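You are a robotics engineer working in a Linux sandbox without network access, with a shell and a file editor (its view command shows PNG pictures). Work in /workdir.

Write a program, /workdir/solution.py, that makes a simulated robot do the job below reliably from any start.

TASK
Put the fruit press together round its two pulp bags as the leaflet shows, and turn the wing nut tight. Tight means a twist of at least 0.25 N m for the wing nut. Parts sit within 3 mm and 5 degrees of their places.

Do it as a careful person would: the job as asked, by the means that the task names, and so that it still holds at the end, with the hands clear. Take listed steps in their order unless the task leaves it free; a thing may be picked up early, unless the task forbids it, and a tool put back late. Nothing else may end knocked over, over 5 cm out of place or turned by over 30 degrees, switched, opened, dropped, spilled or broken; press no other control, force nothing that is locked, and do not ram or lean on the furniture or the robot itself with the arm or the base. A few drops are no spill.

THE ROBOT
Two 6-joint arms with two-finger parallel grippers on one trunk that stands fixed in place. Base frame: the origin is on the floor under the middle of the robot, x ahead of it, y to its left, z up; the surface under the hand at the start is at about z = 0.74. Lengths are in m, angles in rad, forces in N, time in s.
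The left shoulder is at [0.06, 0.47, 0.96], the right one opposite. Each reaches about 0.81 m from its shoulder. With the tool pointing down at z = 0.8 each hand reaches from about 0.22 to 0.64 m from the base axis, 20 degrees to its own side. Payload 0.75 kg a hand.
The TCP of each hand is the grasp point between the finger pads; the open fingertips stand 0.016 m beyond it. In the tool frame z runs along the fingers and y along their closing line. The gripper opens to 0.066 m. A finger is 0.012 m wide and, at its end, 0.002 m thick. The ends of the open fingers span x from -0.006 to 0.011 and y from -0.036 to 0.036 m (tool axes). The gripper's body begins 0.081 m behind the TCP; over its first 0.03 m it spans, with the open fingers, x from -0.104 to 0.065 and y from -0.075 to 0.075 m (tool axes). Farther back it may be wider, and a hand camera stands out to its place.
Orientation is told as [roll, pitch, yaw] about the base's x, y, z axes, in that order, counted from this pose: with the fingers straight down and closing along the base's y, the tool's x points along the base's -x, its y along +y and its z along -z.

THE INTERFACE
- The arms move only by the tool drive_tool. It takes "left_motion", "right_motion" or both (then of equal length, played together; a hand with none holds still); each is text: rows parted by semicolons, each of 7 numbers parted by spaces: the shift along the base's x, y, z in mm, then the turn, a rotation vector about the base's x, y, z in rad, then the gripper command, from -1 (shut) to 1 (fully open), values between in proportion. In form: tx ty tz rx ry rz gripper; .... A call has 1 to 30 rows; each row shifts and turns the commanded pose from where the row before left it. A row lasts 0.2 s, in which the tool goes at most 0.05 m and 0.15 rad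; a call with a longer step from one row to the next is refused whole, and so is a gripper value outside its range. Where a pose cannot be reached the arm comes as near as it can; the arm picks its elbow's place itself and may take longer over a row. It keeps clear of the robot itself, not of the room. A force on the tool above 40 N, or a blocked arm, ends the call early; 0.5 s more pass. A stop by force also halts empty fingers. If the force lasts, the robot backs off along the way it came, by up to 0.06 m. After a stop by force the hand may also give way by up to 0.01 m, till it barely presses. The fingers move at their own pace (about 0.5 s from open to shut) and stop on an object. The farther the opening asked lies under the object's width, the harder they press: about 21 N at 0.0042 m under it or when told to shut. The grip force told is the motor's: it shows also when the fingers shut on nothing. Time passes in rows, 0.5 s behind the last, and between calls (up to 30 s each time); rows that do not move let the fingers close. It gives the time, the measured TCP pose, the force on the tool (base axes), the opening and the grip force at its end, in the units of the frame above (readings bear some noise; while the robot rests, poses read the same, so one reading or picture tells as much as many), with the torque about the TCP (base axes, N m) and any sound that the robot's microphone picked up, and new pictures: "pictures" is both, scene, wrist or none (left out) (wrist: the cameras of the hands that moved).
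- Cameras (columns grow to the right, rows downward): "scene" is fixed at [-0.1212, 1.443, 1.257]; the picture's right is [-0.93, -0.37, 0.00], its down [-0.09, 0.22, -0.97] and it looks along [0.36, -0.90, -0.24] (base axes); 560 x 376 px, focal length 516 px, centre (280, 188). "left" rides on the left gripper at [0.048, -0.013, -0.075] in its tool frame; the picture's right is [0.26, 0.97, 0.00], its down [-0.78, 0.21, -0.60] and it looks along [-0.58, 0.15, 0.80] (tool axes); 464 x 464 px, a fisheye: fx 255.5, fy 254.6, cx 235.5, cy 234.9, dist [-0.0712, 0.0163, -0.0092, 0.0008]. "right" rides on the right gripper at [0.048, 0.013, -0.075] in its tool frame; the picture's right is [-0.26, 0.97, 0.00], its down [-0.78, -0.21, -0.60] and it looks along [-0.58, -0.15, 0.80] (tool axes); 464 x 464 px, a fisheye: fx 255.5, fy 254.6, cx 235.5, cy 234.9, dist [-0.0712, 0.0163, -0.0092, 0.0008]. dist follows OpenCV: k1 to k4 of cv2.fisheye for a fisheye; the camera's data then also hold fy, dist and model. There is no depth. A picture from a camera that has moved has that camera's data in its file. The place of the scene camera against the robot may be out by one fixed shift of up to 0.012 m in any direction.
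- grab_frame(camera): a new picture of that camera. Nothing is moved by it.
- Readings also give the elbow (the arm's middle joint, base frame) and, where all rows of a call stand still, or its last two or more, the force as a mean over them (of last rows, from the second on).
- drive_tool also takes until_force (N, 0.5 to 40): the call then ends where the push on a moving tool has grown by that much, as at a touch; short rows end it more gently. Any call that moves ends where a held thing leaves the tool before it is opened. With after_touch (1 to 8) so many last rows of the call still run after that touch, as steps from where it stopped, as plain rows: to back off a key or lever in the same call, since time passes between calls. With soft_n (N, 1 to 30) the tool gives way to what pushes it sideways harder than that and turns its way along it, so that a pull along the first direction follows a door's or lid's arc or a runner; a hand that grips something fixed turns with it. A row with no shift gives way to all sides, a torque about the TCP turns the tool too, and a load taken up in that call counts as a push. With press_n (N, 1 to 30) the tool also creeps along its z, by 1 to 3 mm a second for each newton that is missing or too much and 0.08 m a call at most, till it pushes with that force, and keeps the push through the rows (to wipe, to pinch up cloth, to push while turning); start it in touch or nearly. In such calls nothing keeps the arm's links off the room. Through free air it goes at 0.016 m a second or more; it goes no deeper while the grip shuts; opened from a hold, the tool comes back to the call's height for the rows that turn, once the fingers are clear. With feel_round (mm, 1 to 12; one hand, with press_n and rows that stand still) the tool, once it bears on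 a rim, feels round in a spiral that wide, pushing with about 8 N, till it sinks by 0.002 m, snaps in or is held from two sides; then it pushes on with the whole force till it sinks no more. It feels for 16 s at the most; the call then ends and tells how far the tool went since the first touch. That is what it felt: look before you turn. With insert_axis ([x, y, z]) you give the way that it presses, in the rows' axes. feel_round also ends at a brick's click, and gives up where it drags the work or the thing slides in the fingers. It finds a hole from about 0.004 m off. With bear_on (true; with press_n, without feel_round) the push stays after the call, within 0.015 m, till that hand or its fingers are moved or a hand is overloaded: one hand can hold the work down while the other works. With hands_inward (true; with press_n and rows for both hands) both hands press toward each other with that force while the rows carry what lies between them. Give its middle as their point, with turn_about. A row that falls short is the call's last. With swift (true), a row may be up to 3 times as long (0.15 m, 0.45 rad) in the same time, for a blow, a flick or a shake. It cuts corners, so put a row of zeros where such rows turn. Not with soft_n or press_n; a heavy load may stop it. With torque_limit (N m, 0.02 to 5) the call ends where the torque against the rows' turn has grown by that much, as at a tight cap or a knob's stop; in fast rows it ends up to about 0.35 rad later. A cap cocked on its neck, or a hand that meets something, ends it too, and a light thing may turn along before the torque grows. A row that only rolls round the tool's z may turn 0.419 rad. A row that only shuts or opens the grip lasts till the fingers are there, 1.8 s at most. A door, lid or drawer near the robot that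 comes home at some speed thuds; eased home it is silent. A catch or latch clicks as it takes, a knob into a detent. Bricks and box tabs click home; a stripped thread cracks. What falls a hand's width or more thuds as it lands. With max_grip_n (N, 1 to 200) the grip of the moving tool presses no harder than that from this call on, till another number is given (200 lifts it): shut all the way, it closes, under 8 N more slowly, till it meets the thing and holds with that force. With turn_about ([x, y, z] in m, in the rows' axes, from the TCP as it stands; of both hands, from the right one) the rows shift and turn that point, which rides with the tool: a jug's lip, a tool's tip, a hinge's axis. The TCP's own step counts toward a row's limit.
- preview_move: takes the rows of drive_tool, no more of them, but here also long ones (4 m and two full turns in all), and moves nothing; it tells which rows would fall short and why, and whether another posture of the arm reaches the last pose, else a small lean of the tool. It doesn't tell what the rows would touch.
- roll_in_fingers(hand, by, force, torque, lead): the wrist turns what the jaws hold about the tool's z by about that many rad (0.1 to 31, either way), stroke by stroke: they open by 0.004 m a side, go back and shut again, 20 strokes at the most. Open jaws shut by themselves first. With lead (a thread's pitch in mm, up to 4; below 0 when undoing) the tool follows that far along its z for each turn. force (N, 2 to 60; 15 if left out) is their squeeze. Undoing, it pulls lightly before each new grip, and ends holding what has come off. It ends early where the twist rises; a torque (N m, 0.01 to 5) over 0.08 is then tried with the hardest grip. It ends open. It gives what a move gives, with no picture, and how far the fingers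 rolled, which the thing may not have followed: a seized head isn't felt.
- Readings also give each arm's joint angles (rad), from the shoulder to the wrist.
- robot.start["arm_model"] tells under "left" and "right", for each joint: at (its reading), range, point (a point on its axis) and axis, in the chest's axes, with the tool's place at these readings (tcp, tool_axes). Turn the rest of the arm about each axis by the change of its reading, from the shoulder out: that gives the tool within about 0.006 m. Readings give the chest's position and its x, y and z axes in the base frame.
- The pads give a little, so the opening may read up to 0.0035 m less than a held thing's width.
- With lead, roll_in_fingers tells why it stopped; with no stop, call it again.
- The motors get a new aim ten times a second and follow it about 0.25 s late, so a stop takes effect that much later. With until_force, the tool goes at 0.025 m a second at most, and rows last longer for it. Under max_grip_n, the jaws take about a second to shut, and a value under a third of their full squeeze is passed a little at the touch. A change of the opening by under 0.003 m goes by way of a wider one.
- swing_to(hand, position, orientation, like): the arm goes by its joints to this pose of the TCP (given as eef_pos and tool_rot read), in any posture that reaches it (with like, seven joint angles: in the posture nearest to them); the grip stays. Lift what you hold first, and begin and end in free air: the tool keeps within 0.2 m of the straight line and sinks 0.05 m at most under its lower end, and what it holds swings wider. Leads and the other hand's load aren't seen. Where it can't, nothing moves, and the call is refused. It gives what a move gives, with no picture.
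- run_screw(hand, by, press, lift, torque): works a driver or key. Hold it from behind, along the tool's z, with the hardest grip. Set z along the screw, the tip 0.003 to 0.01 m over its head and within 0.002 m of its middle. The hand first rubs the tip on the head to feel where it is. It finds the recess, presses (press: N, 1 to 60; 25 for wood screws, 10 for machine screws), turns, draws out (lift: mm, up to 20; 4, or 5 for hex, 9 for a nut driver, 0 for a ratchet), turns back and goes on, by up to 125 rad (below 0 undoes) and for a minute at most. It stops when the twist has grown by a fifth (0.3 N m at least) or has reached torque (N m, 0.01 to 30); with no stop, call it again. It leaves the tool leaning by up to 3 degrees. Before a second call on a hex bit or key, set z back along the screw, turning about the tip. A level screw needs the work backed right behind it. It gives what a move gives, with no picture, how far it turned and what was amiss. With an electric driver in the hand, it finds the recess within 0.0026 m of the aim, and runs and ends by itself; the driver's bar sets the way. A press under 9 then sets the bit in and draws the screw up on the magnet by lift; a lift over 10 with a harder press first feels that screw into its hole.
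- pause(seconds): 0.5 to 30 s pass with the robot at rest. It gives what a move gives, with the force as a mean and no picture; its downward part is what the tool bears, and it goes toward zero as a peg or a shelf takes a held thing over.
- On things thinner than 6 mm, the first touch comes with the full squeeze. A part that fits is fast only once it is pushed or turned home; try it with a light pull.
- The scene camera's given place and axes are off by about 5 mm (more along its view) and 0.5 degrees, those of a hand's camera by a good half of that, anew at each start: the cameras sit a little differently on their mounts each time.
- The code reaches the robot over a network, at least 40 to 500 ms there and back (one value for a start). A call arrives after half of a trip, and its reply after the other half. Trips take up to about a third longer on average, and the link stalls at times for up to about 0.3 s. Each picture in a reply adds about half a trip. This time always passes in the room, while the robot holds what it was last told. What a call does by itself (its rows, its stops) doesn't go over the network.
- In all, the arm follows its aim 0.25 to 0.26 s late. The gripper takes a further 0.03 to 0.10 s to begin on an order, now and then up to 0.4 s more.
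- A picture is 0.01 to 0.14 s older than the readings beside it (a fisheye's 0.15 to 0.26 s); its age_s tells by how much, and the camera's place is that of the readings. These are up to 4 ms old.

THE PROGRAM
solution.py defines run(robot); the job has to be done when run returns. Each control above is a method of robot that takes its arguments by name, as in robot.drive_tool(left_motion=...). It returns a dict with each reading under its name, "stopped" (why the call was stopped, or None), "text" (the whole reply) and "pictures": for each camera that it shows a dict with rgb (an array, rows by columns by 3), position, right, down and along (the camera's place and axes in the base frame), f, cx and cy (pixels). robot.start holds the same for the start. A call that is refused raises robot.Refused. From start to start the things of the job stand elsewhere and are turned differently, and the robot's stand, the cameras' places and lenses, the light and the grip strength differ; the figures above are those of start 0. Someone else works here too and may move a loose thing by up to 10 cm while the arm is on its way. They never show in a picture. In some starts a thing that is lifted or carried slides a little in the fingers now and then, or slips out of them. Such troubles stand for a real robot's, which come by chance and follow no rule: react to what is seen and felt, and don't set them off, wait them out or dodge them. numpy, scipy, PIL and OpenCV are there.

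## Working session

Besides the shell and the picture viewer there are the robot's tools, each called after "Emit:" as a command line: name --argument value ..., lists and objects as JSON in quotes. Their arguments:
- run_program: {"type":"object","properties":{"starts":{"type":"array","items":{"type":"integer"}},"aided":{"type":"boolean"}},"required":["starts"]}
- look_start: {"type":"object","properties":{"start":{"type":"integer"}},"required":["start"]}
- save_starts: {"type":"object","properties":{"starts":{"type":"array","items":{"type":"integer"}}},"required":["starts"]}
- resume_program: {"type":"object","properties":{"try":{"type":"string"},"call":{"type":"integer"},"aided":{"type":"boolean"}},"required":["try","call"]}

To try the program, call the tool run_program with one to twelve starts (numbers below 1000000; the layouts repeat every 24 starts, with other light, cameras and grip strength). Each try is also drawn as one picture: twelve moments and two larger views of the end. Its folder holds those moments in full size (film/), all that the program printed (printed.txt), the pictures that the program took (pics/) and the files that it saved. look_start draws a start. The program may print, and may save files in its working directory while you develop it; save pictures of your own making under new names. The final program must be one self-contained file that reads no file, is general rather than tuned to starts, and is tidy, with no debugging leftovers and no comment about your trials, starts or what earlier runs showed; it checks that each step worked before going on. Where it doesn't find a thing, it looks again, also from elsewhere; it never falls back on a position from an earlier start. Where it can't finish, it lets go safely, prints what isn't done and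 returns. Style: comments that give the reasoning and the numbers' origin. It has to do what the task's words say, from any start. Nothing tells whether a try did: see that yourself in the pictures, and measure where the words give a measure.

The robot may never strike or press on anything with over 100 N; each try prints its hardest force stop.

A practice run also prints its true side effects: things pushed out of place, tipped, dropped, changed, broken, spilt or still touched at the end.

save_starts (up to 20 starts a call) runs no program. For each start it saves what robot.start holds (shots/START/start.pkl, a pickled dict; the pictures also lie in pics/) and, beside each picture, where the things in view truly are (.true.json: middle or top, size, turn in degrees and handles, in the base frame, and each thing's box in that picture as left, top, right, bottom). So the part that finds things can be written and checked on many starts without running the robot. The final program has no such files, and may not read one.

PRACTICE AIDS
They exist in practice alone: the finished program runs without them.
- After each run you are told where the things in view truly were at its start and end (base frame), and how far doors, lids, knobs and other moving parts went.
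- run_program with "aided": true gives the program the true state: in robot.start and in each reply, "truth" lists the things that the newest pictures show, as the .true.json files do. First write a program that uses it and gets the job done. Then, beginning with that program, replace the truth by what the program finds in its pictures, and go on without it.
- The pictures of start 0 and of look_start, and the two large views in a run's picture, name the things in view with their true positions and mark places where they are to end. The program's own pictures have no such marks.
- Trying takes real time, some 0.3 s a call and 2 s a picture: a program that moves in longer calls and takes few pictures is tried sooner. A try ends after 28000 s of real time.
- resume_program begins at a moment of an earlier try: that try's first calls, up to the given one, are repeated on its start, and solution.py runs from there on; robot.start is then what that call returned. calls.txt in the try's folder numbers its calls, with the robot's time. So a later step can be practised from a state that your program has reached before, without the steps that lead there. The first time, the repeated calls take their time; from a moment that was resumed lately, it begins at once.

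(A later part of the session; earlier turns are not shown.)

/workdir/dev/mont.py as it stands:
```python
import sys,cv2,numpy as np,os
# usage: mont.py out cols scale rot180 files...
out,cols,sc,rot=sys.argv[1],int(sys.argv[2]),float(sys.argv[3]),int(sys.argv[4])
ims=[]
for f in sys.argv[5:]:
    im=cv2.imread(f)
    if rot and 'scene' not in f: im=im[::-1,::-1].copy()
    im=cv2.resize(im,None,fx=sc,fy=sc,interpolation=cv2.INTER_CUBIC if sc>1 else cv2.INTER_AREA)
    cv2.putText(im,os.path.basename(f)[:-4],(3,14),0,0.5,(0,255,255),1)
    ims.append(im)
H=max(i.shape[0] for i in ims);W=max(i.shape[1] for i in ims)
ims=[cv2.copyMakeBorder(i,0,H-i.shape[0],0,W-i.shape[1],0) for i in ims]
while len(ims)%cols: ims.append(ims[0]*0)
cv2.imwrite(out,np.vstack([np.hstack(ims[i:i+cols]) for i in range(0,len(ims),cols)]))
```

View /workdir/v/a.png

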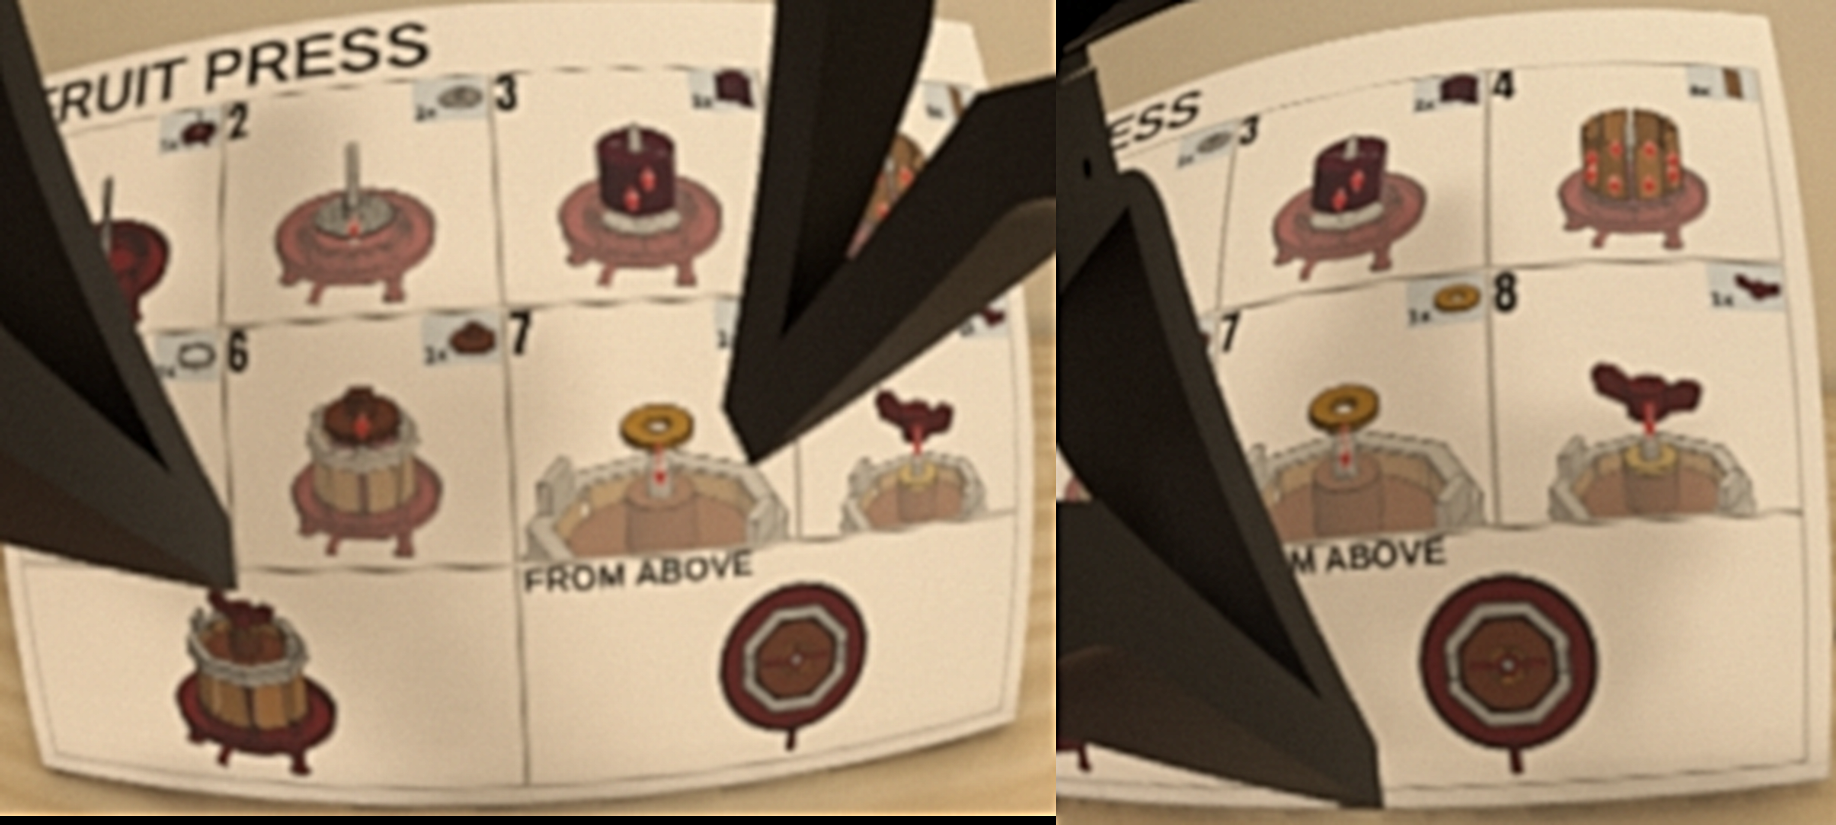

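View /workdir/runs/004_start1/film.png

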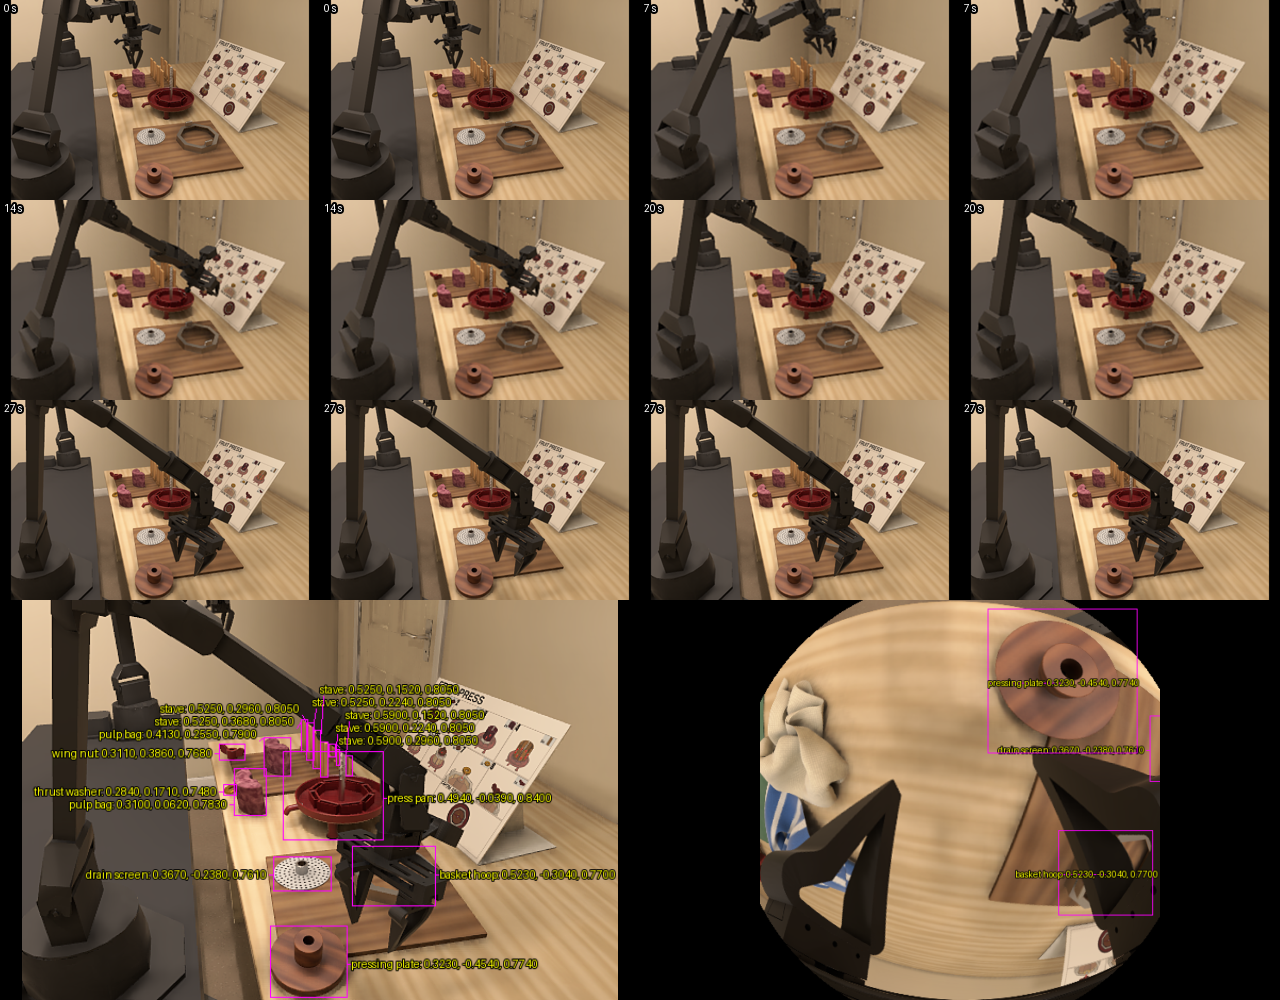

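```bash
cd /workdir; cat > dev/kin.py <<'E'
import numpy as np, pickle, json, time
from scipy.spatial.transform import Rotation as Rot
R0=np.diag([-1.,1,-1])
def Rx(a): c,s=np.cos(a),np.sin(a); return np.array([[1,0,0],[0,c,-s],[0,s,c]])
def Ry(a): c,s=np.cos(a),np.sin(a); return np.array([[c,0,s],[0,1,0],[-s,0,c]])
def Rz(a): c,s=np.cos(a),np.sin(a); return np.array([[c,-s,0],[s,c,0],[0,0,1]])
def Rrpy(r): return Rz(r[2])@Ry(r[1])@Rx(r[0])@R0
def rv(R): return Rot.from_matrix(R).as_rotvec()
def ex(w): return Rot.from_rotvec(w).as_matrix()
D=np.pi/180
def ori(az,tilt,roll=0): return Rz(az*D)@Ry(-tilt*D)@R0@Rz(roll*D)
SH={'left':np.array([0.06,0.47,0.96]),'right':np.array([0.06,-0.47,0.96])}
SG={'left':-1,'right':1}
L1=np.hypot(0.3,0.05955);A1=np.arctan2(0.05955,0.3);L2=0.3;L3=0.1998
F=np.array([[0,0,1.],[0,1,0],[-1,0,0]])  # tool axes at zero wrist
def q6(h,j):
    s=SG[h]; return np.array([s*j[0],j[1],j[3],s*j[4],j[5],s*j[6]])
def fk(h,q,frames=False):
    Ra=Rz(q[0]); Rb=Ra@Ry(q[1]); e=SH[h]+Rb@[0.05955,0,0.3]
    Rc=Rb@Ry(q[2]-np.pi/2); w=e+Rc@[L2,0,0]
    Rd=Rc@Rx(q[3]); Re=Rd@Ry(q[4]); Rf=Re@Rx(q[5]); p=w+Rf@[L3,0,0]
    if frames: return p,Rf@F,np.array([SH[h],SH[h],e,w,w,w]),np.array([[0,0,1],Ra[:,1],Ra[:,1],Rc[:,0],Rd[:,1],Re[:,0]])
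    return p,Rf@F
def ik(h,p,R,flip=False):
    w=np.array(p)-L3*R[:,2]-SH[h]; q0=np.arctan2(w[1],w[0]); r=np.hypot(w[0],w[1]); d=np.hypot(r,w[2])
    if d>=L1+L2: return None
    up=np.arctan2(r,w[2])-np.arccos((L1*L1+d*d-L2*L2)/(2*L1*d)); q1=up-A1
    bend=np.pi-np.arccos((L1*L1+L2*L2-d*d)/(2*L1*L2)); q2=bend+A1
    M=(Rz(q0)@Ry(q1+q2-np.pi/2)).T@R@F.T
    q4=np.arccos(np.clip(M[0,0],-1,1)); q3=np.arctan2(M[1,0],-M[2,0]); q5=np.arctan2(M[0,1],M[0,2])
    if flip: q4=-q4; q3=(q3+2*np.pi)%(2*np.pi)-np.pi; q5=(q5+2*np.pi)%(2*np.pi)-np.pi
    return np.array([q0,q1,q2,q3,q4,q5])
def azim(h,p): return np.degrees(np.arctan2(p[1]-SH[h][1],p[0]-SH[h][0]))
class Bot:
    def __init__(s,robot):
        s.r=robot; st=robot.start; s.last=st; s.log=[dict(st,call='start')]
        s.cmd={h:[np.array(st[h+'_eef_pos']),Rrpy(st[h+'_tool_rot'])] for h in SH}; s.g={h:1 if st[h+'_opening']>0.06 else -1 for h in SH}
    def pose(s,h): return np.array(s.last[h+'_eef_pos']),Rrpy(s.last[h+'_tool_rot'])
    def call(s,name,**kw):
        r=getattr(s.r,name)(**kw); s.last=r; s.log.append(dict(r,call=(name,kw),cmd={h:[c.copy() for c in s.cmd[h]] for h in SH})); return r
    def go(s,h,p,R=None,g=None,pic='none',step=0.04,hold=1,quiet=False,**kw):
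        if R is None: R=s.cmd[h][1]
        if g is None: g=s.g[h]
        s.g[h]=g
        q=ik(h,p,R)
        if q is None or q[1]>1.2: print('UNREACHABLE',h,p); return None
        p0,Ra=s.cmd[h]; d=np.array(p)-p0; w=rv(R@Ra.T)
        n=int(max(np.linalg.norm(d)/step,np.linalg.norm(w)/(step*3.5)))+1
        row=' '.join('%.3f'%v for v in d*1000/n)+' '+' '.join('%.5f'%v for v in w/n)+' %g'%g
        t=time.time(); s.cmd[h]=[np.array(p,float),R]
        r=s.call('drive_tool',**{h+'_motion':';'.join([row]*n+['0 0 0 0 0 0 %g'%g]*hold)},pictures=pic,**kw)
        if not quiet: print(len(s.log)-1,h[0],'cmd',np.round(p,3),'err',np.round(1000*(s.pose(h)[0]-p),1),np.round(rv(s.pose(h)[1]@R.T),3),'F',r[h+'_force'],'op',r[h+'_opening'],r['stopped'] or '','t',r['t'],'real %.1f'%(time.time()-t))
        if r['stopped'] or np.linalg.norm(s.pose(h)[0]-p)>0.025: s.cmd[h]=list(s.pose(h)); print('   ',[l for l in r['text'].split('\n') if not l.startswith(('left_','right_','chest','t:'))])
        return r
    def save(s,f='log.pkl'): pickle.dump(s.log,open(f,'wb'))
E
python3 - <<'E'
import sys; sys.path.insert(0,'/workdir/dev')
from kin import *
for s in (0,1,5):
  d=pickle.load(open(f'/workdir/shots/{s}/start.pkl','rb'))
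  for h in SH:
    m=d['arm_model'][h]; q=q6(h,m['at']); p,R=fk(h,q)
    print(np.round(p-[0,0,.96]-m['tcp'],4),np.round(rv(R@np.array(m['tool_axes'])),4),np.round(ik(h,p,R)-q,4))
L=pickle.load(open('/workdir/runs/004_start1/log.pkl','rb'))
for r in L[:8]:
    h='right';q=q6(h,r[h+'_joint angles']); p,R=fk(h,q); print(np.round(p-r[h+'_eef_pos'],4),np.round(rv(R@Rrpy(r[h+'_tool_rot']).T),4))
for r in L[:2]+L[4:6]:
    c=r['pictures']['right']; R=Rrpy(r['right_tool_rot']); print(np.round(R.T@(c['position']-r['right_eef_pos']),4),np.round(R.T@np.array([c['right'],c['down'],c['along']]).T,4).T.tolist(),c['age_s'])
for s in range(0,24,4):
  r=pickle.load(open(f'/workdir/shots/{s}/start.pkl','rb'))
  for h in SH:
    c=r['pictures'][h]; R=Rrpy(r[h+'_tool_rot']); print(np.round(R.T@(c['position']-r[h+'_eef_pos']),4),np.round(R.T@np.array([c['right'],c['down'],c['along']]).T,3).T.tolist(),c['f'],c['fy'],c['cx'],c['cy'],c['dist'])
E
```

```text
[-0.0001  0.     -0.    ] [ 0.0001  0.0008 -0.0008] [ 0.  0.  0.  0. -0.  0.]
[-0.0001 -0.     -0.0001] [0.     0.0008 0.0009] [-0.  0.  0.  0.  0.  0.]
[-0.0001  0.     -0.    ] [ 0.0001  0.0008 -0.0009] [ 0.  0. -0. -0.  0. -0.]
[-0.0001 -0.0001  0.    ] [0.0001 0.0007 0.0007] [-0.  0. -0.  0. -0. -0.]
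[-0.      0.0001 -0.0001] [ 0.      0.0007 -0.0007] [-0. -0.  0.  0. -0.  0.]
[-0.0001  0.     -0.0001] [-0.      0.0008  0.0007] [ 0. -0. -0.  0.  0.  0.]
[ 0.0001 -0.0005 -0.0005] [-0.0004  0.0014 -0.0002]
[-0.0001 -0.0003  0.0003] [-0.0011 -0.0009  0.0011]
[0.0001 0.0003 0.0004] [-0.0001 -0.0022  0.0034]
[-0.0001  0.0001 -0.0003] [-0.0017 -0.001   0.0014]
[ 0.0001 -0.     -0.0001] [0.0012 0.0013 0.0008]
[-0.0002  0.0006 -0.0003] [-0.0004  0.0006  0.0005]
[-0.0002  0.0002 -0.0005] [-0.0013 -0.0002  0.0016]
[ 0.      0.0001 -0.0004] [-0.0014 -0.0005  0.0004]
[ 0.0479  0.013  -0.0752] [[-0.2572, 0.9664, -0.0014], [-0.7753, -0.2072, -0.5966], [-0.5768, -0.1524, 0.8026]] 0.162
[ 0.0478  0.0128 -0.0752] [[-0.2558, 0.9667, -0.0006], [-0.7751, -0.2054, -0.5975], [-0.5777, -0.1522, 0.8019]] 0.17
[ 0.0476  0.0132 -0.0752] [[-0.2569, 0.9665, -0.0018], [-0.7749, -0.207, -0.5972], [-0.5775, -0.152, 0.802]] 0.176
[ 0.0474  0.0133 -0.0751] [[-0.2569, 0.9665, -0.0007], [-0.7754, -0.2065, -0.5968], [-0.5769, -0.1527, 0.8024]] 0.181
[ 0.048  -0.0136 -0.074 ] [[0.256, 0.967, -0.0], [-0.777, 0.206, -0.594], [-0.575, 0.152, 0.804]] 255.5 254.6 235.5 234.9 [-0.0712  0.0163 -0.0092  0.0008]
[ 0.0479  0.0125 -0.0756] [[-0.257, 0.966, -0.001], [-0.777, -0.207, -0.595], [-0.575, -0.152, 0.804]] 255.5 254.6 235.5 234.9 [-0.0712  0.0163 -0.0092  0.0008]
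[ 0.0484 -0.012  -0.0743] [[0.254, 0.967, -0.0], [-0.776, 0.204, -0.596], [-0.577, 0.151, 0.803]] 255.5 254.6 235.5 234.9 [-0.0712  0.0163 -0.0092  0.0008]
[ 0.0485  0.0134 -0.0759] [[-0.259, 0.966, 0.001], [-0.776, -0.207, -0.596], [-0.576, -0.155, 0.803]] 255.5 254.6 235.5 234.9 [-0.0712  0.0163 -0.0092  0.0008]
[ 0.0479 -0.0134 -0.0742] [[0.256, 0.967, 0.001], [-0.775, 0.206, -0.597], [-0.578, 0.152, 0.802]] 255.5 254.6 235.5 234.9 [-0.0712  0.0163 -0.0092  0.0008]
[ 0.0479  0.0126 -0.0755] [[-0.256, 0.967, 0.001], [-0.775, -0.205, -0.598], [-0.578, -0.154, 0.801]] 255.5 254.6 235.5 234.9 [-0.0712  0.0163 -0.0092  0.0008]
[ 0.0479 -0.0121 -0.0741] [[0.254, 0.967, 0.001], [-0.776, 0.205, -0.597], [-0.577, 0.151, 0.802]] 255.5 254.6 235.5 234.9 [-0.0712  0.0163 -0.0092  0.0008]
[ 0.049   0.0131 -0.0753] [[-0.257, 0.966, 0.001], [-0.775, -0.206, -0.598], [-0.578, -0.155, 0.802]] 255.5 254.6 235.5 234.9 [-0.0712  0.0163 -0.0092  0.0008]
[ 0.0477 -0.0118 -0.0744] [[0.254, 0.967, 0.0], [-0.777, 0.205, -0.596], [-0.576, 0.151, 0.803]] 255.5 254.6 235.5 234.9 [-0.0712  0.0163 -0.0092  0.0008]
[ 0.0487  0.0131 -0.0758] [[-0.257, 0.966, 0.0], [-0.775, -0.206, -0.597], [-0.577, -0.154, 0.802]] 255.5 254.6 235.5 234.9 [-0.0712  0.0163 -0.0092  0.0008]
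[ 0.0478 -0.0125 -0.0743] [[0.256, 0.967, 0.001], [-0.776, 0.205, -0.596], [-0.577, 0.152, 0.803]] 255.5 254.6 235.5 234.9 [-0.0712  0.0163 -0.0092  0.0008]
[ 0.0482  0.0134 -0.0756] [[-0.257, 0.966, 0.0], [-0.776, -0.206, -0.596], [-0.576, -0.153, 0.803]] 255.5 254.6 235.5 234.9 [-0.0712  0.0163 -0.0092  0.0008]
```

```bash
cd /workdir; cat > solution.py <<'E'
import sys; sys.path.insert(0,'/workdir/dev')
from kin import *
def run(robot):
    b=Bot(robot); T={}
    for t in robot.start['truth']: T.setdefault(t['name'],[]).append(t)
    def view(h,tg,dist,az,elev,a=12,roll=0,via=None):
        tg=np.array(tg,float); R=ori(az,90-elev-a,0); u=R@[-np.sin(a*D),0,np.cos(a*D)]
        R=ex(u*roll*D)@R
        p=tg-dist*u-R@[0.048,0.013*SG[h],-0.075]
        if ik(h,p,R) is None: print('UNREACH',p); return
        if via:
            c=b.cmd[h][0]; b.go(h,[c[0],c[1],max(via,c[2])],quiet=True,hold=0); b.go(h,[p[0],p[1],max(via,p[2])],R,quiet=True,hold=0)
        b.go(h,p,R,pic='wrist',hold=2)
    try:
        h='right'
        b.go(h,[0.33,-0.25,1.0],ori(40,0))
        view(h,[0.277,-0.183,0.755],0.17,53,78)
        view(h,[0.277,-0.183,0.755],0.135,53,75)
        view(h,[0.277,-0.183,0.755],0.15,53,40)
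        view(h,[0.277,-0.183,0.76],0.17,53,22,a=0)
        view(h,[0.337,-0.416,0.77],0.19,10,78,via=0.9)
        view(h,[0.337,-0.416,0.77],0.17,50,50)
        view(h,[0.337,-0.416,0.77],0.17,-40,35)
        view(h,[0.48,-0.225,0.77],0.19,30,80,via=0.9)
        view(h,[0.48,-0.225,0.77],0.19,0,55)
        view(h,[0.48,-0.29,0.78],0.12,0,45)
        view(h,[0.48,-0.29,0.78],0.12,70,45)
        view(h,[0.48,-0.225,0.77],0.2,70,30)
        view(h,[0.45,0.02,0.8],0.25,50,40,via=0.92)
        view(h,[0.45,0.02,0.8],0.22,60,20,a=0)
        view(h,[0.42,-0.03,0.79],0.13,55,55)
        view(h,[0.45,0.02,0.8],0.27,50,65,via=0.99)
        b.go(h,[0.3,-0.35,1.0],ori(30,0))
        h='left'
        view(h,[0.623,0.427,0.8],0.19,0,70,via=1.0)
        view(h,[0.455,0.484,0.76],0.15,0,78,via=0.95)
        view(h,[0.455,0.484,0.76],0.15,-70,40)
        view(h,[0.455,0.484,0.76],0.15,-10,35)
        view(h,[0.393,0.544,0.745],0.13,0,75)
        view(h,[0.393,0.544,0.745],0.13,0,40)
        view(h,[0.475,0.418,0.79],0.19,-10,25,a=5)
        view(h,[0.475,0.418,0.8],0.2,-65,40,via=0.92)
        view(h,[0.365,0.196,0.82],0.15,-40,80,via=0.93)
        view(h,[0.365,0.196,0.8],0.18,-40,35)
        view(h,[0.45,0.02,0.8],0.27,-50,65,via=1.0)
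        view(h,[0.48,0.07,0.79],0.14,-45,60)
        b.go(h,[0.5,0.12,1.02],ori(-30,30))
        for y,z in [(0.12,0.96),(0.0,0.96)]:
            b.go(h,[0.58,y,z],ori(-30,55),pic='wrist',hold=2)
        b.go(h,[0.5,0.12,1.02],ori(-30,30))
        b.go(h,[0.35,0.3,1.02],ori(-30,0))
        # does the pan move when its rim is pulled?
        h='right'; R=ori(50,10,90); c=np.array([0.45,0.02,0]); u=np.array([-np.cos(50*D),-np.sin(50*D),0])
        p=c+0.1*u
        b.go(h,p+[0,0,0.93],R,g=0.3,pic='wrist')
        b.go(h,p+[0,0,0.84],R,pic='wrist')
        b.go(h,p+[0,0,0.795],R,pic='both',until_force=15)
        b.go(h,b.cmd[h][0],R,g=-1,pic='both',hold=4)
        for i in range(4):
            r=b.go(h,b.cmd[h][0]+0.012*u,R,pic='both',step=0.005)
            print([t for t in r['truth'] if t['name']=='press pan'])
        b.go(h,b.cmd[h][0],R,g=0.3,hold=3)
        b.go(h,b.cmd[h][0]+[0,0,0.1],R,pic='both')
    finally: b.save()
E
```

```text
(no output)
```

Emit:
run_program --starts '[2]' --aided true

```text
start 2: the program ran to its end; ended at 113 s after 63 calls; force stops 0; side effects: none; picture: runs/005_start2/film.png
truly, at the start (base frame, m): press pan middle [0.45, 0.02, 0.84], turned -90.0 degrees; drain screen middle [0.277, -0.183, 0.761], turned -133.0 degrees; pulp bag middle [0.623, 0.427, 0.78], turned 0.0 degrees; pulp bag middle [0.365, 0.196, 0.79], turned 84.0 degrees; stave middle [0.54, 0.418, 0.805], turned -90.0 degrees; stave middle [0.54, 0.346, 0.805], turned -90.0 degrees; stave middle [0.54, 0.274, 0.805], turned -90.0 degrees; stave middle [0.54, 0.202, 0.805], turned -90.0 degrees; stave middle [0.475, 0.418, 0.805], turned -90.0 degrees; stave middle [0.475, 0.346, 0.805], turned -90.0 degrees; stave middle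 [0.475, 0.274, 0.805], turned -90.0 degrees; stave middle [0.475, 0.202, 0.805], turned -90.0 degrees; basket hoop middle [0.48, -0.225, 0.77], turned -90.0 degrees; pressing plate middle [0.337, -0.416, 0.774], turned 10.0 degrees; thrust washer middle [0.393, 0.544, 0.743], turned -178.0 degrees; wing nut middle [0.455, 0.484, 0.758], turned -8.0 degrees
truly, at the end (base frame, m): press pan middle [0.45, 0.02, 0.84], turned -90.0 degrees; drain screen middle [0.277, -0.183, 0.761], turned -133.0 degrees; pulp bag middle [0.623, 0.427, 0.78], turned 0.0 degrees; pulp bag middle [0.365, 0.196, 0.79], turned 84.0 degrees; stave middle [0.54, 0.418, 0.805], turned -90.0 degrees; stave middle [0.54, 0.346, 0.805], turned -90.0 degrees; stave middle [0.54, 0.274, 0.805], turned -90.0 degrees; stave middle [0.54, 0.202, 0.805], turned -90.0 degrees; stave middle [0.475, 0.418, 0.805], turned -90.0 degrees; stave middle [0.475, 0.346, 0.805], turned -90.0 degrees; stave middle [0.475, 0.274, 0.805], turned -90.0 degrees; stave middle [0.475, 0.202, 0.805], turned -90.0 degrees; basket hoop middle [0.48, -0.225, 0.77], turned -90.0 degrees; pressing plate middle [0.337, -0.416, 0.774], turned 10.0 degrees; thrust washer middle [0.393, 0.544, 0.743], turned -178.0 degrees; wing nut middle [0.455, 0.484, 0.758], turned -8.0 degrees
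.5  0.12 1.02] err [  3.2  -3.  -14.2] [ 0.021  0.012 -0.004] F [0.0, 0.2, -4.5] op 0.066  t 86.3 real 2.2
50 l cmd [0.58 0.12 0.96] err [ 2.9 -4.4  5. ] [-0.005 -0.014  0.005] F [0.0, -1.8, 2.6] op 0.066  t 88.1 real 2.7
51 l cmd [0.58 0.   0.96] err [ 3.1 -1.  -5.7] [ 0.003 -0.002  0.009] F [-9.0, 10.1, 0.0] op 0.066  t 89.9 real 2.9
52 l cmd [0.5  0.12 1.02] err [  3.5  -5.8 -10. ] [0.009 0.007 0.   ] F [3.8, -4.1, -1.2] op 0.066  t 91.8 real 2.3
53 l cmd [0.35 0.3  1.02] err [ 6.8 -6.1  3.2] [-0.003 -0.01  -0.   ] F [5.7, -4.7, 2.4] op 0.066  t 93.8 real 1.9
54 r cmd [ 0.386 -0.057  0.93 ] err [-16.5 -12.7   9.6] [-0.369  0.402 -0.69 ] F [-8.4, -11.3, -1.5] op 0.043  t 96.6 real 3.9
55 r cmd [ 0.386 -0.057  0.84 ] err [-15.4 -11.3  13.5] [-0.356  0.397 -0.697] F [1.5, 1.9, 2.0] op 0.043  t 98.1 real 2.1
56 r cmd [ 0.386 -0.057  0.795] err [-14.7 -10.3  22.2] [-0.354  0.397 -0.697] F [2.9, 2.3, 13.7] op 0.0419  t 100.8 real 5.4
    ["right joints allow a turn about the tool's z of: [0.698, -5.236]"]
57 r cmd [ 0.371 -0.067  0.817] err [ -2.3  -5.5 -21.6] [-0.022  0.016 -0.006] F [7.9, 7.3, -3.7] op 0.0  t 103.7 real 4.6
58 r cmd [ 0.363 -0.076  0.817] err [ -2.8  -4.7 -21.6] [-0.02   0.014 -0.002] F [6.2, 6.7, -3.1] op 0.0  t 105.2 real 2.9
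[{'name': 'press pan', 'centre': [0.45, 0.02, 0.84], 'size': [0.21, 0.241, 0.2], 'yaw': -90.0, 'tilt': 0, 'foot_top_z': [0.74, 0.94]}]
59 r cmd [ 0.356 -0.085  0.817] err [ -2.2  -4.9 -20.4] [-0.02   0.014 -0.002] F [6.6, 6.9, -4.3] op 0.0  t 106.7 real 2.4
[{'name': 'press pan', 'centre': [0.45, 0.02, 0.84], 'size': [0.21, 0.241, 0.2], 'yaw': -90.0, 'tilt': 0, 'foot_top_z': [0.74, 0.94]}]
60 r cmd [ 0.348 -0.094  0.817] err [ -2.1  -5.4 -20. ] [-0.02   0.014  0.   ] F [5.8, 7.3, -3.7] op 0.0  t 108.2 real 2.9
[{'name': 'press pan', 'centre': [0.45, 0.02, 0.84], 'size': [0.21, 0.241, 0.2], 'yaw': -90.0, 'tilt': 0, 'foot_top_z': [0.74, 0.94]}]
61 r cmd [ 0.34  -0.104  0.817] err [ -2.9  -5.1 -18.2] [-0.02   0.014  0.003] F [5.3, 6.2, -4.5] op 0.0  t 109.7 real 2.8
[{'name': 'press pan', 'centre': [0.45, 0.02, 0.84], 'size': [0.21, 0.241, 0.2], 'yaw': -90.0, 'tilt': 0, 'foot_top_z': [0.74, 0.94]}]
62 r cmd [ 0.34  -0.104  0.817] err [ -2.9  -5.1 -18.2] [-0.019  0.013  0.003] F [0.6, 0.6, -0.2] op 0.0428  t 111.9 real 2.1
63 r cmd [ 0.34  -0.104  0.917] err [ -5.   -6.2 -24.3] [-0.029  0.027  0.   ] F [-0.2, -0.1, -4.0] op 0.0428  t 113.3 real 2.6
    ["right joints allow a turn about the tool's z of: [1.396, -4.538]"]
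```

```bash
cd /workdir/runs/005_start2; cut -c1-150 printed.txt | awk 'NR<=60' | sed 's/op 0.066//' | cut -c1-125 | head -48; ls pics/*.png | xargs -n1 basename | tr '\n' ' '; python3 /workdir/dev/mont.py /workdir/v/a.png 4 1 1 $(ls pics/0*_right.png | sed -n 2,17p)
```

```text
1 r cmd [ 0.33 -0.25  1.  ] err [0.2 1.4 4.4] [ 0.013  0.017 -0.005] F [5.8, 5.8, 1.7]   t 2.0 real 1.9
2 r cmd [ 0.295 -0.181  0.846] err [ 2.1 -1.8  9.8] [ 0.013  0.014 -0.005] F [-0.2, -1.2, 2.9]   t 4.0 real 2.9
3 r cmd [ 0.298 -0.177  0.813] err [ 3.2 -0.2 10.5] [ 0.015  0.01  -0.008] F [2.0, 2.2, 2.8]   t 5.3 real 2.3
4 r cmd [ 0.269 -0.216  0.822] err [5.3 9.3 4.6] [-0.108  0.107  0.009] F [3.6, 6.0, -3.6]   t 7.0 real 3.3
5 r cmd [ 0.245 -0.247  0.84 ] err [ 28.8  39.6 -13.1] [-0.523  0.414  0.011] F [3.4, 6.1, -2.2]   t 7.9 real 1.9
    ["right hand out of reach, approached as far as the arm can: row 1 (row 1: the arm can't take that pose from this posture
8 r cmd [ 0.348 -0.427  0.881] err [1.1 3.4 5.3] [ 0.006 -0.022  0.01 ] F [1.4, 0.4, 3.5]   t 12.6 real 2.6
9 r cmd [ 0.327 -0.449  0.857] err [1.4 1.7 4.3] [ 0.017 -0.012  0.007] F [2.3, 0.9, 1.9]   t 15.1 real 4.2
10 r cmd [ 0.288 -0.392  0.845] err [-1.7 -2.   2. ] [-0.027 -0.008  0.001] F [-2.9, -4.8, 1.5]   t 18.5 real 4.7
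    ['right hand out of reach, approached as far as the arm can: row 11 (row 11: joint 4 at its end (1 is at the shoulder); s
13 r cmd [ 0.497 -0.23   0.88 ] err [-11.1  -9.3   8. ] [-0.052 -0.067 -0.07 ] F [-10.2, -5.4, -0.3]   t 23.4 real 1.9
14 r cmd [ 0.445 -0.238  0.875] err [ -7.9 -10.7   5.8] [-0.069 -0.037 -0.081] F [6.6, 5.3, -1.3]   t 25.5 real 3.0
15 r cmd [ 0.476 -0.303  0.828] err [-7.5 -6.5 15.8] [-0.036 -0.055 -0.085] F [2.3, 2.0, 3.2]   t 27.1 real 1.9
16 r cmd [ 0.491 -0.298  0.828] err [-19.8 -10.2   5.3] [-0.002 -0.051 -0.865] F [5.9, 2.5, -4.3]   t 28.6 real 2.9
17 r cmd [ 0.463 -0.31   0.855] err [-18.2 -11.1   8. ] [ 0.08   0.157 -0.85 ] F [6.5, 4.0, -4.1]   t 30.1 real 2.4
20 r cmd [ 0.391 -0.071  0.931] err [-17.1 -15.2   9.1] [ 0.017 -0.013 -0.863] F [-2.9, -8.9, -0.2]   t 35.1 real 1.7
21 r cmd [ 0.401 -0.09   0.895] err [-17.3  -8.5  14.2] [ 0.263  0.398 -0.721] F [0.5, 2.5, 3.9]   t 37.2 real 3.0
22 r cmd [ 0.43  -0.038  0.846] err [-17.8 -15.6   7.3] [-0.103 -0.183 -0.845] F [-5.8, -9.4, 1.2]   t 39.5 real 3.6
25 r cmd [ 0.428 -0.027  0.982] err [-13.7 -10.9   2.1] [-0.224 -0.29  -0.788] F [2.7, 3.8, 0.0]   t 43.2 real 2.5
26 r cmd [ 0.3  -0.35  1.  ] err [-13.8  -7.7  15.1] [-0.437 -0.287 -0.691] F [4.5, 5.7, 1.0]   t 45.9 real 3.5
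29 l cmd [0.616 0.44  0.911] err [-0.8 -3.3 -0.3] [-0.007 -0.003 -0.003] F [1.2, 0.0, 2.2]   t 50.5 real 2.9
32 l cmd [0.472 0.497 0.832] err [ 1.1 -1.7  1.7] [-0.005 -0.012 -0.002] F [1.5, 0.9, 3.4]   t 54.4 real 2.8
33 l cmd [0.457 0.517 0.827] err [-5.3 -4.1  1.2] [-0.028  0.021 -0.004] F [-4.6, -2.8, 3.0]   t 57.5 real 4.5
34 l cmd [0.421 0.503 0.824] err [-1.2  0.2 -0.6] [-0.019 -0.005 -0.001] F [5.3, 2.3, -3.0]   t 60.1 real 3.9
35 l cmd [0.411 0.557 0.798] err [-4.8 -2.5  1.5] [-0.014 -0.005 -0.008] F [-6.0, -1.0, 0.4]   t 62.6 real 3.8
36 l cmd [0.377 0.557 0.799] err [ 0.8 -1.9  5.1] [-0.004 -0.014 -0.008] F [1.4, -0.5, 4.2]   t 65.0 real 3.6
37 l cmd [0.395 0.445 0.874] err [-2.9  1.6 -0.3] [-0.014  0.003  0.003] F [5.6, 1.9, -4.3]   t 66.9 real 2.8
40 l cmd [0.458 0.486 0.899] err [-1.4 -0.2  3.2] [-0.017  0.008 -0.003] F [1.2, 0.3, 2.9]   t 71.5 real 1.6
43 l cmd [0.388 0.194 0.891] err [-0.8 -0.4  3.4] [-0.013 -0.    -0.005] F [0.8, -1.0, 2.8]   t 75.8 real 2.5
44 l cmd [0.326 0.245 0.881] err [-0.6  1.8 -0.6] [-0.003  0.004  0.004] F [5.4, -4.0, -2.4]   t 78.2 real 4.0
    ["left hand out of reach, approached as far as the arm can: row 1 (row 1: the arm can't take that pose from this posture;
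47 l cmd [0.428 0.067 0.982] err [ 6.9 -0.7  4.4] [-0.011 -0.013  0.009] F [2.4, -1.0, 2.7]   t 82.5 real 1.8
48 l cmd [0.488 0.08  0.855] err [ 2.9 -2.5  4.4] [-0.013 -0.013  0.004] F [1.7, -1.4, 3.6]   t 84.4 real 2.5
49 l cmd [0.5  0.12 1.02] err [  3.2  -3.  -14.2] [ 0.021  0.012 -0.004] F [0.0, 0.2, -4.5]   t 86.3 real 2.2
50 l cmd [0.58 0.12 0.96] err [ 2.9 -4.4  5. ] [-0.005 -0.014  0.005] F [0.0, -1.8, 2.6]   t 88.1 real 2.7
51 l cmd [0.58 0.   0.96] err [ 3.1 -1.  -5.7] [ 0.003 -0.002  0.009] F [-9.0, 10.1, 0.0]   t 89.9 real 2.9
52 l cmd [0.5  0.12 1.02] err [  3.5  -5.8 -10. ] [0.009 0.007 0.   ] F [3.8, -4.1, -1.2]   t 91.8 real 2.3
53 l cmd [0.35 0.3  1.02] err [ 6.8 -6.1  3.2] [-0.003 -0.01  -0.   ] F [5.7, -4.7, 2.4]   t 93.8 real 1.9
54 r cmd [ 0.386 -0.057  0.93 ] err [-16.5 -12.7   9.6] [-0.369  0.402 -0.69 ] F [-8.4, -11.3, -1.5] op 0.043  t 96.6 real 3.
55 r cmd [ 0.386 -0.057  0.84 ] err [-15.4 -11.3  13.5] [-0.356  0.397 -0.697] F [1.5, 1.9, 2.0] op 0.043  t 98.1 real 2.1
56 r cmd [ 0.386 -0.057  0.795] err [-14.7 -10.3  22.2] [-0.354  0.397 -0.697] F [2.9, 2.3, 13.7] op 0.0419  t 100.8 real 5.4
    ["right joints allow a turn about the tool's z of: [0.698, -5.236]"]
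57 r cmd [ 0.371 -0.067  0.817] err [ -2.3  -5.5 -21.6] [-0.022  0.016 -0.006] F [7.9, 7.3, -3.7] op 0.0  t 103.7 real 4.6
58 r cmd [ 0.363 -0.076  0.817] err [ -2.8  -4.7 -21.6] [-0.02   0.014 -0.002] F [6.2, 6.7, -3.1] op 0.0  t 105.2 real 2.9
[{'name': 'press pan', 'centre': [0.45, 0.02, 0.84], 'size': [0.21, 0.241, 0.2], 'yaw': -90.0, 'tilt': 0, 'foot_top_z': [0.74
59 r cmd [ 0.356 -0.085  0.817] err [ -2.2  -4.9 -20.4] [-0.02   0.014 -0.002] F [6.6, 6.9, -4.3] op 0.0  t 106.7 real 2.4
[{'name': 'press pan', 'centre': [0.45, 0.02, 0.84], 'size': [0.21, 0.241, 0.2], 'yaw': -90.0, 'tilt': 0, 'foot_top_z': [0.74
60 r cmd [ 0.348 -0.094  0.817] err [ -2.1  -5.4 -20. ] [-0.02   0.014  0.   ] F [5.8, 7.3, -3.7] op 0.0  t 108.2 real 2.9
000_left.png 000_right.png 000_scene.png 002_right.png 003_right.png 005_right.png 006_right.png 010_right.png 011_right.png 012_right.png 016_right.png 017_right.png 019_right.png 020_right.png 021_right.png 025_right.png 026_right.png 028_right.png 031_right.png 037_left.png 040_left.png 042_left.png 043_left.png 045_left.png 046_left.png 047_left.png 051_left.png 055_left.png 056_left.png 060_left.png 061_left.png 064_left.png 065_left.png 069_right.png 071_right.png 072_right.png 072_scene.png 073_right.png 073_scene.png 074_right.png 074_scene.png 075_right.png 075_scene.png 076_right.png 076_scene.png 077_right.png 077_scene.png 079_right.png 079_scene.png 
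```

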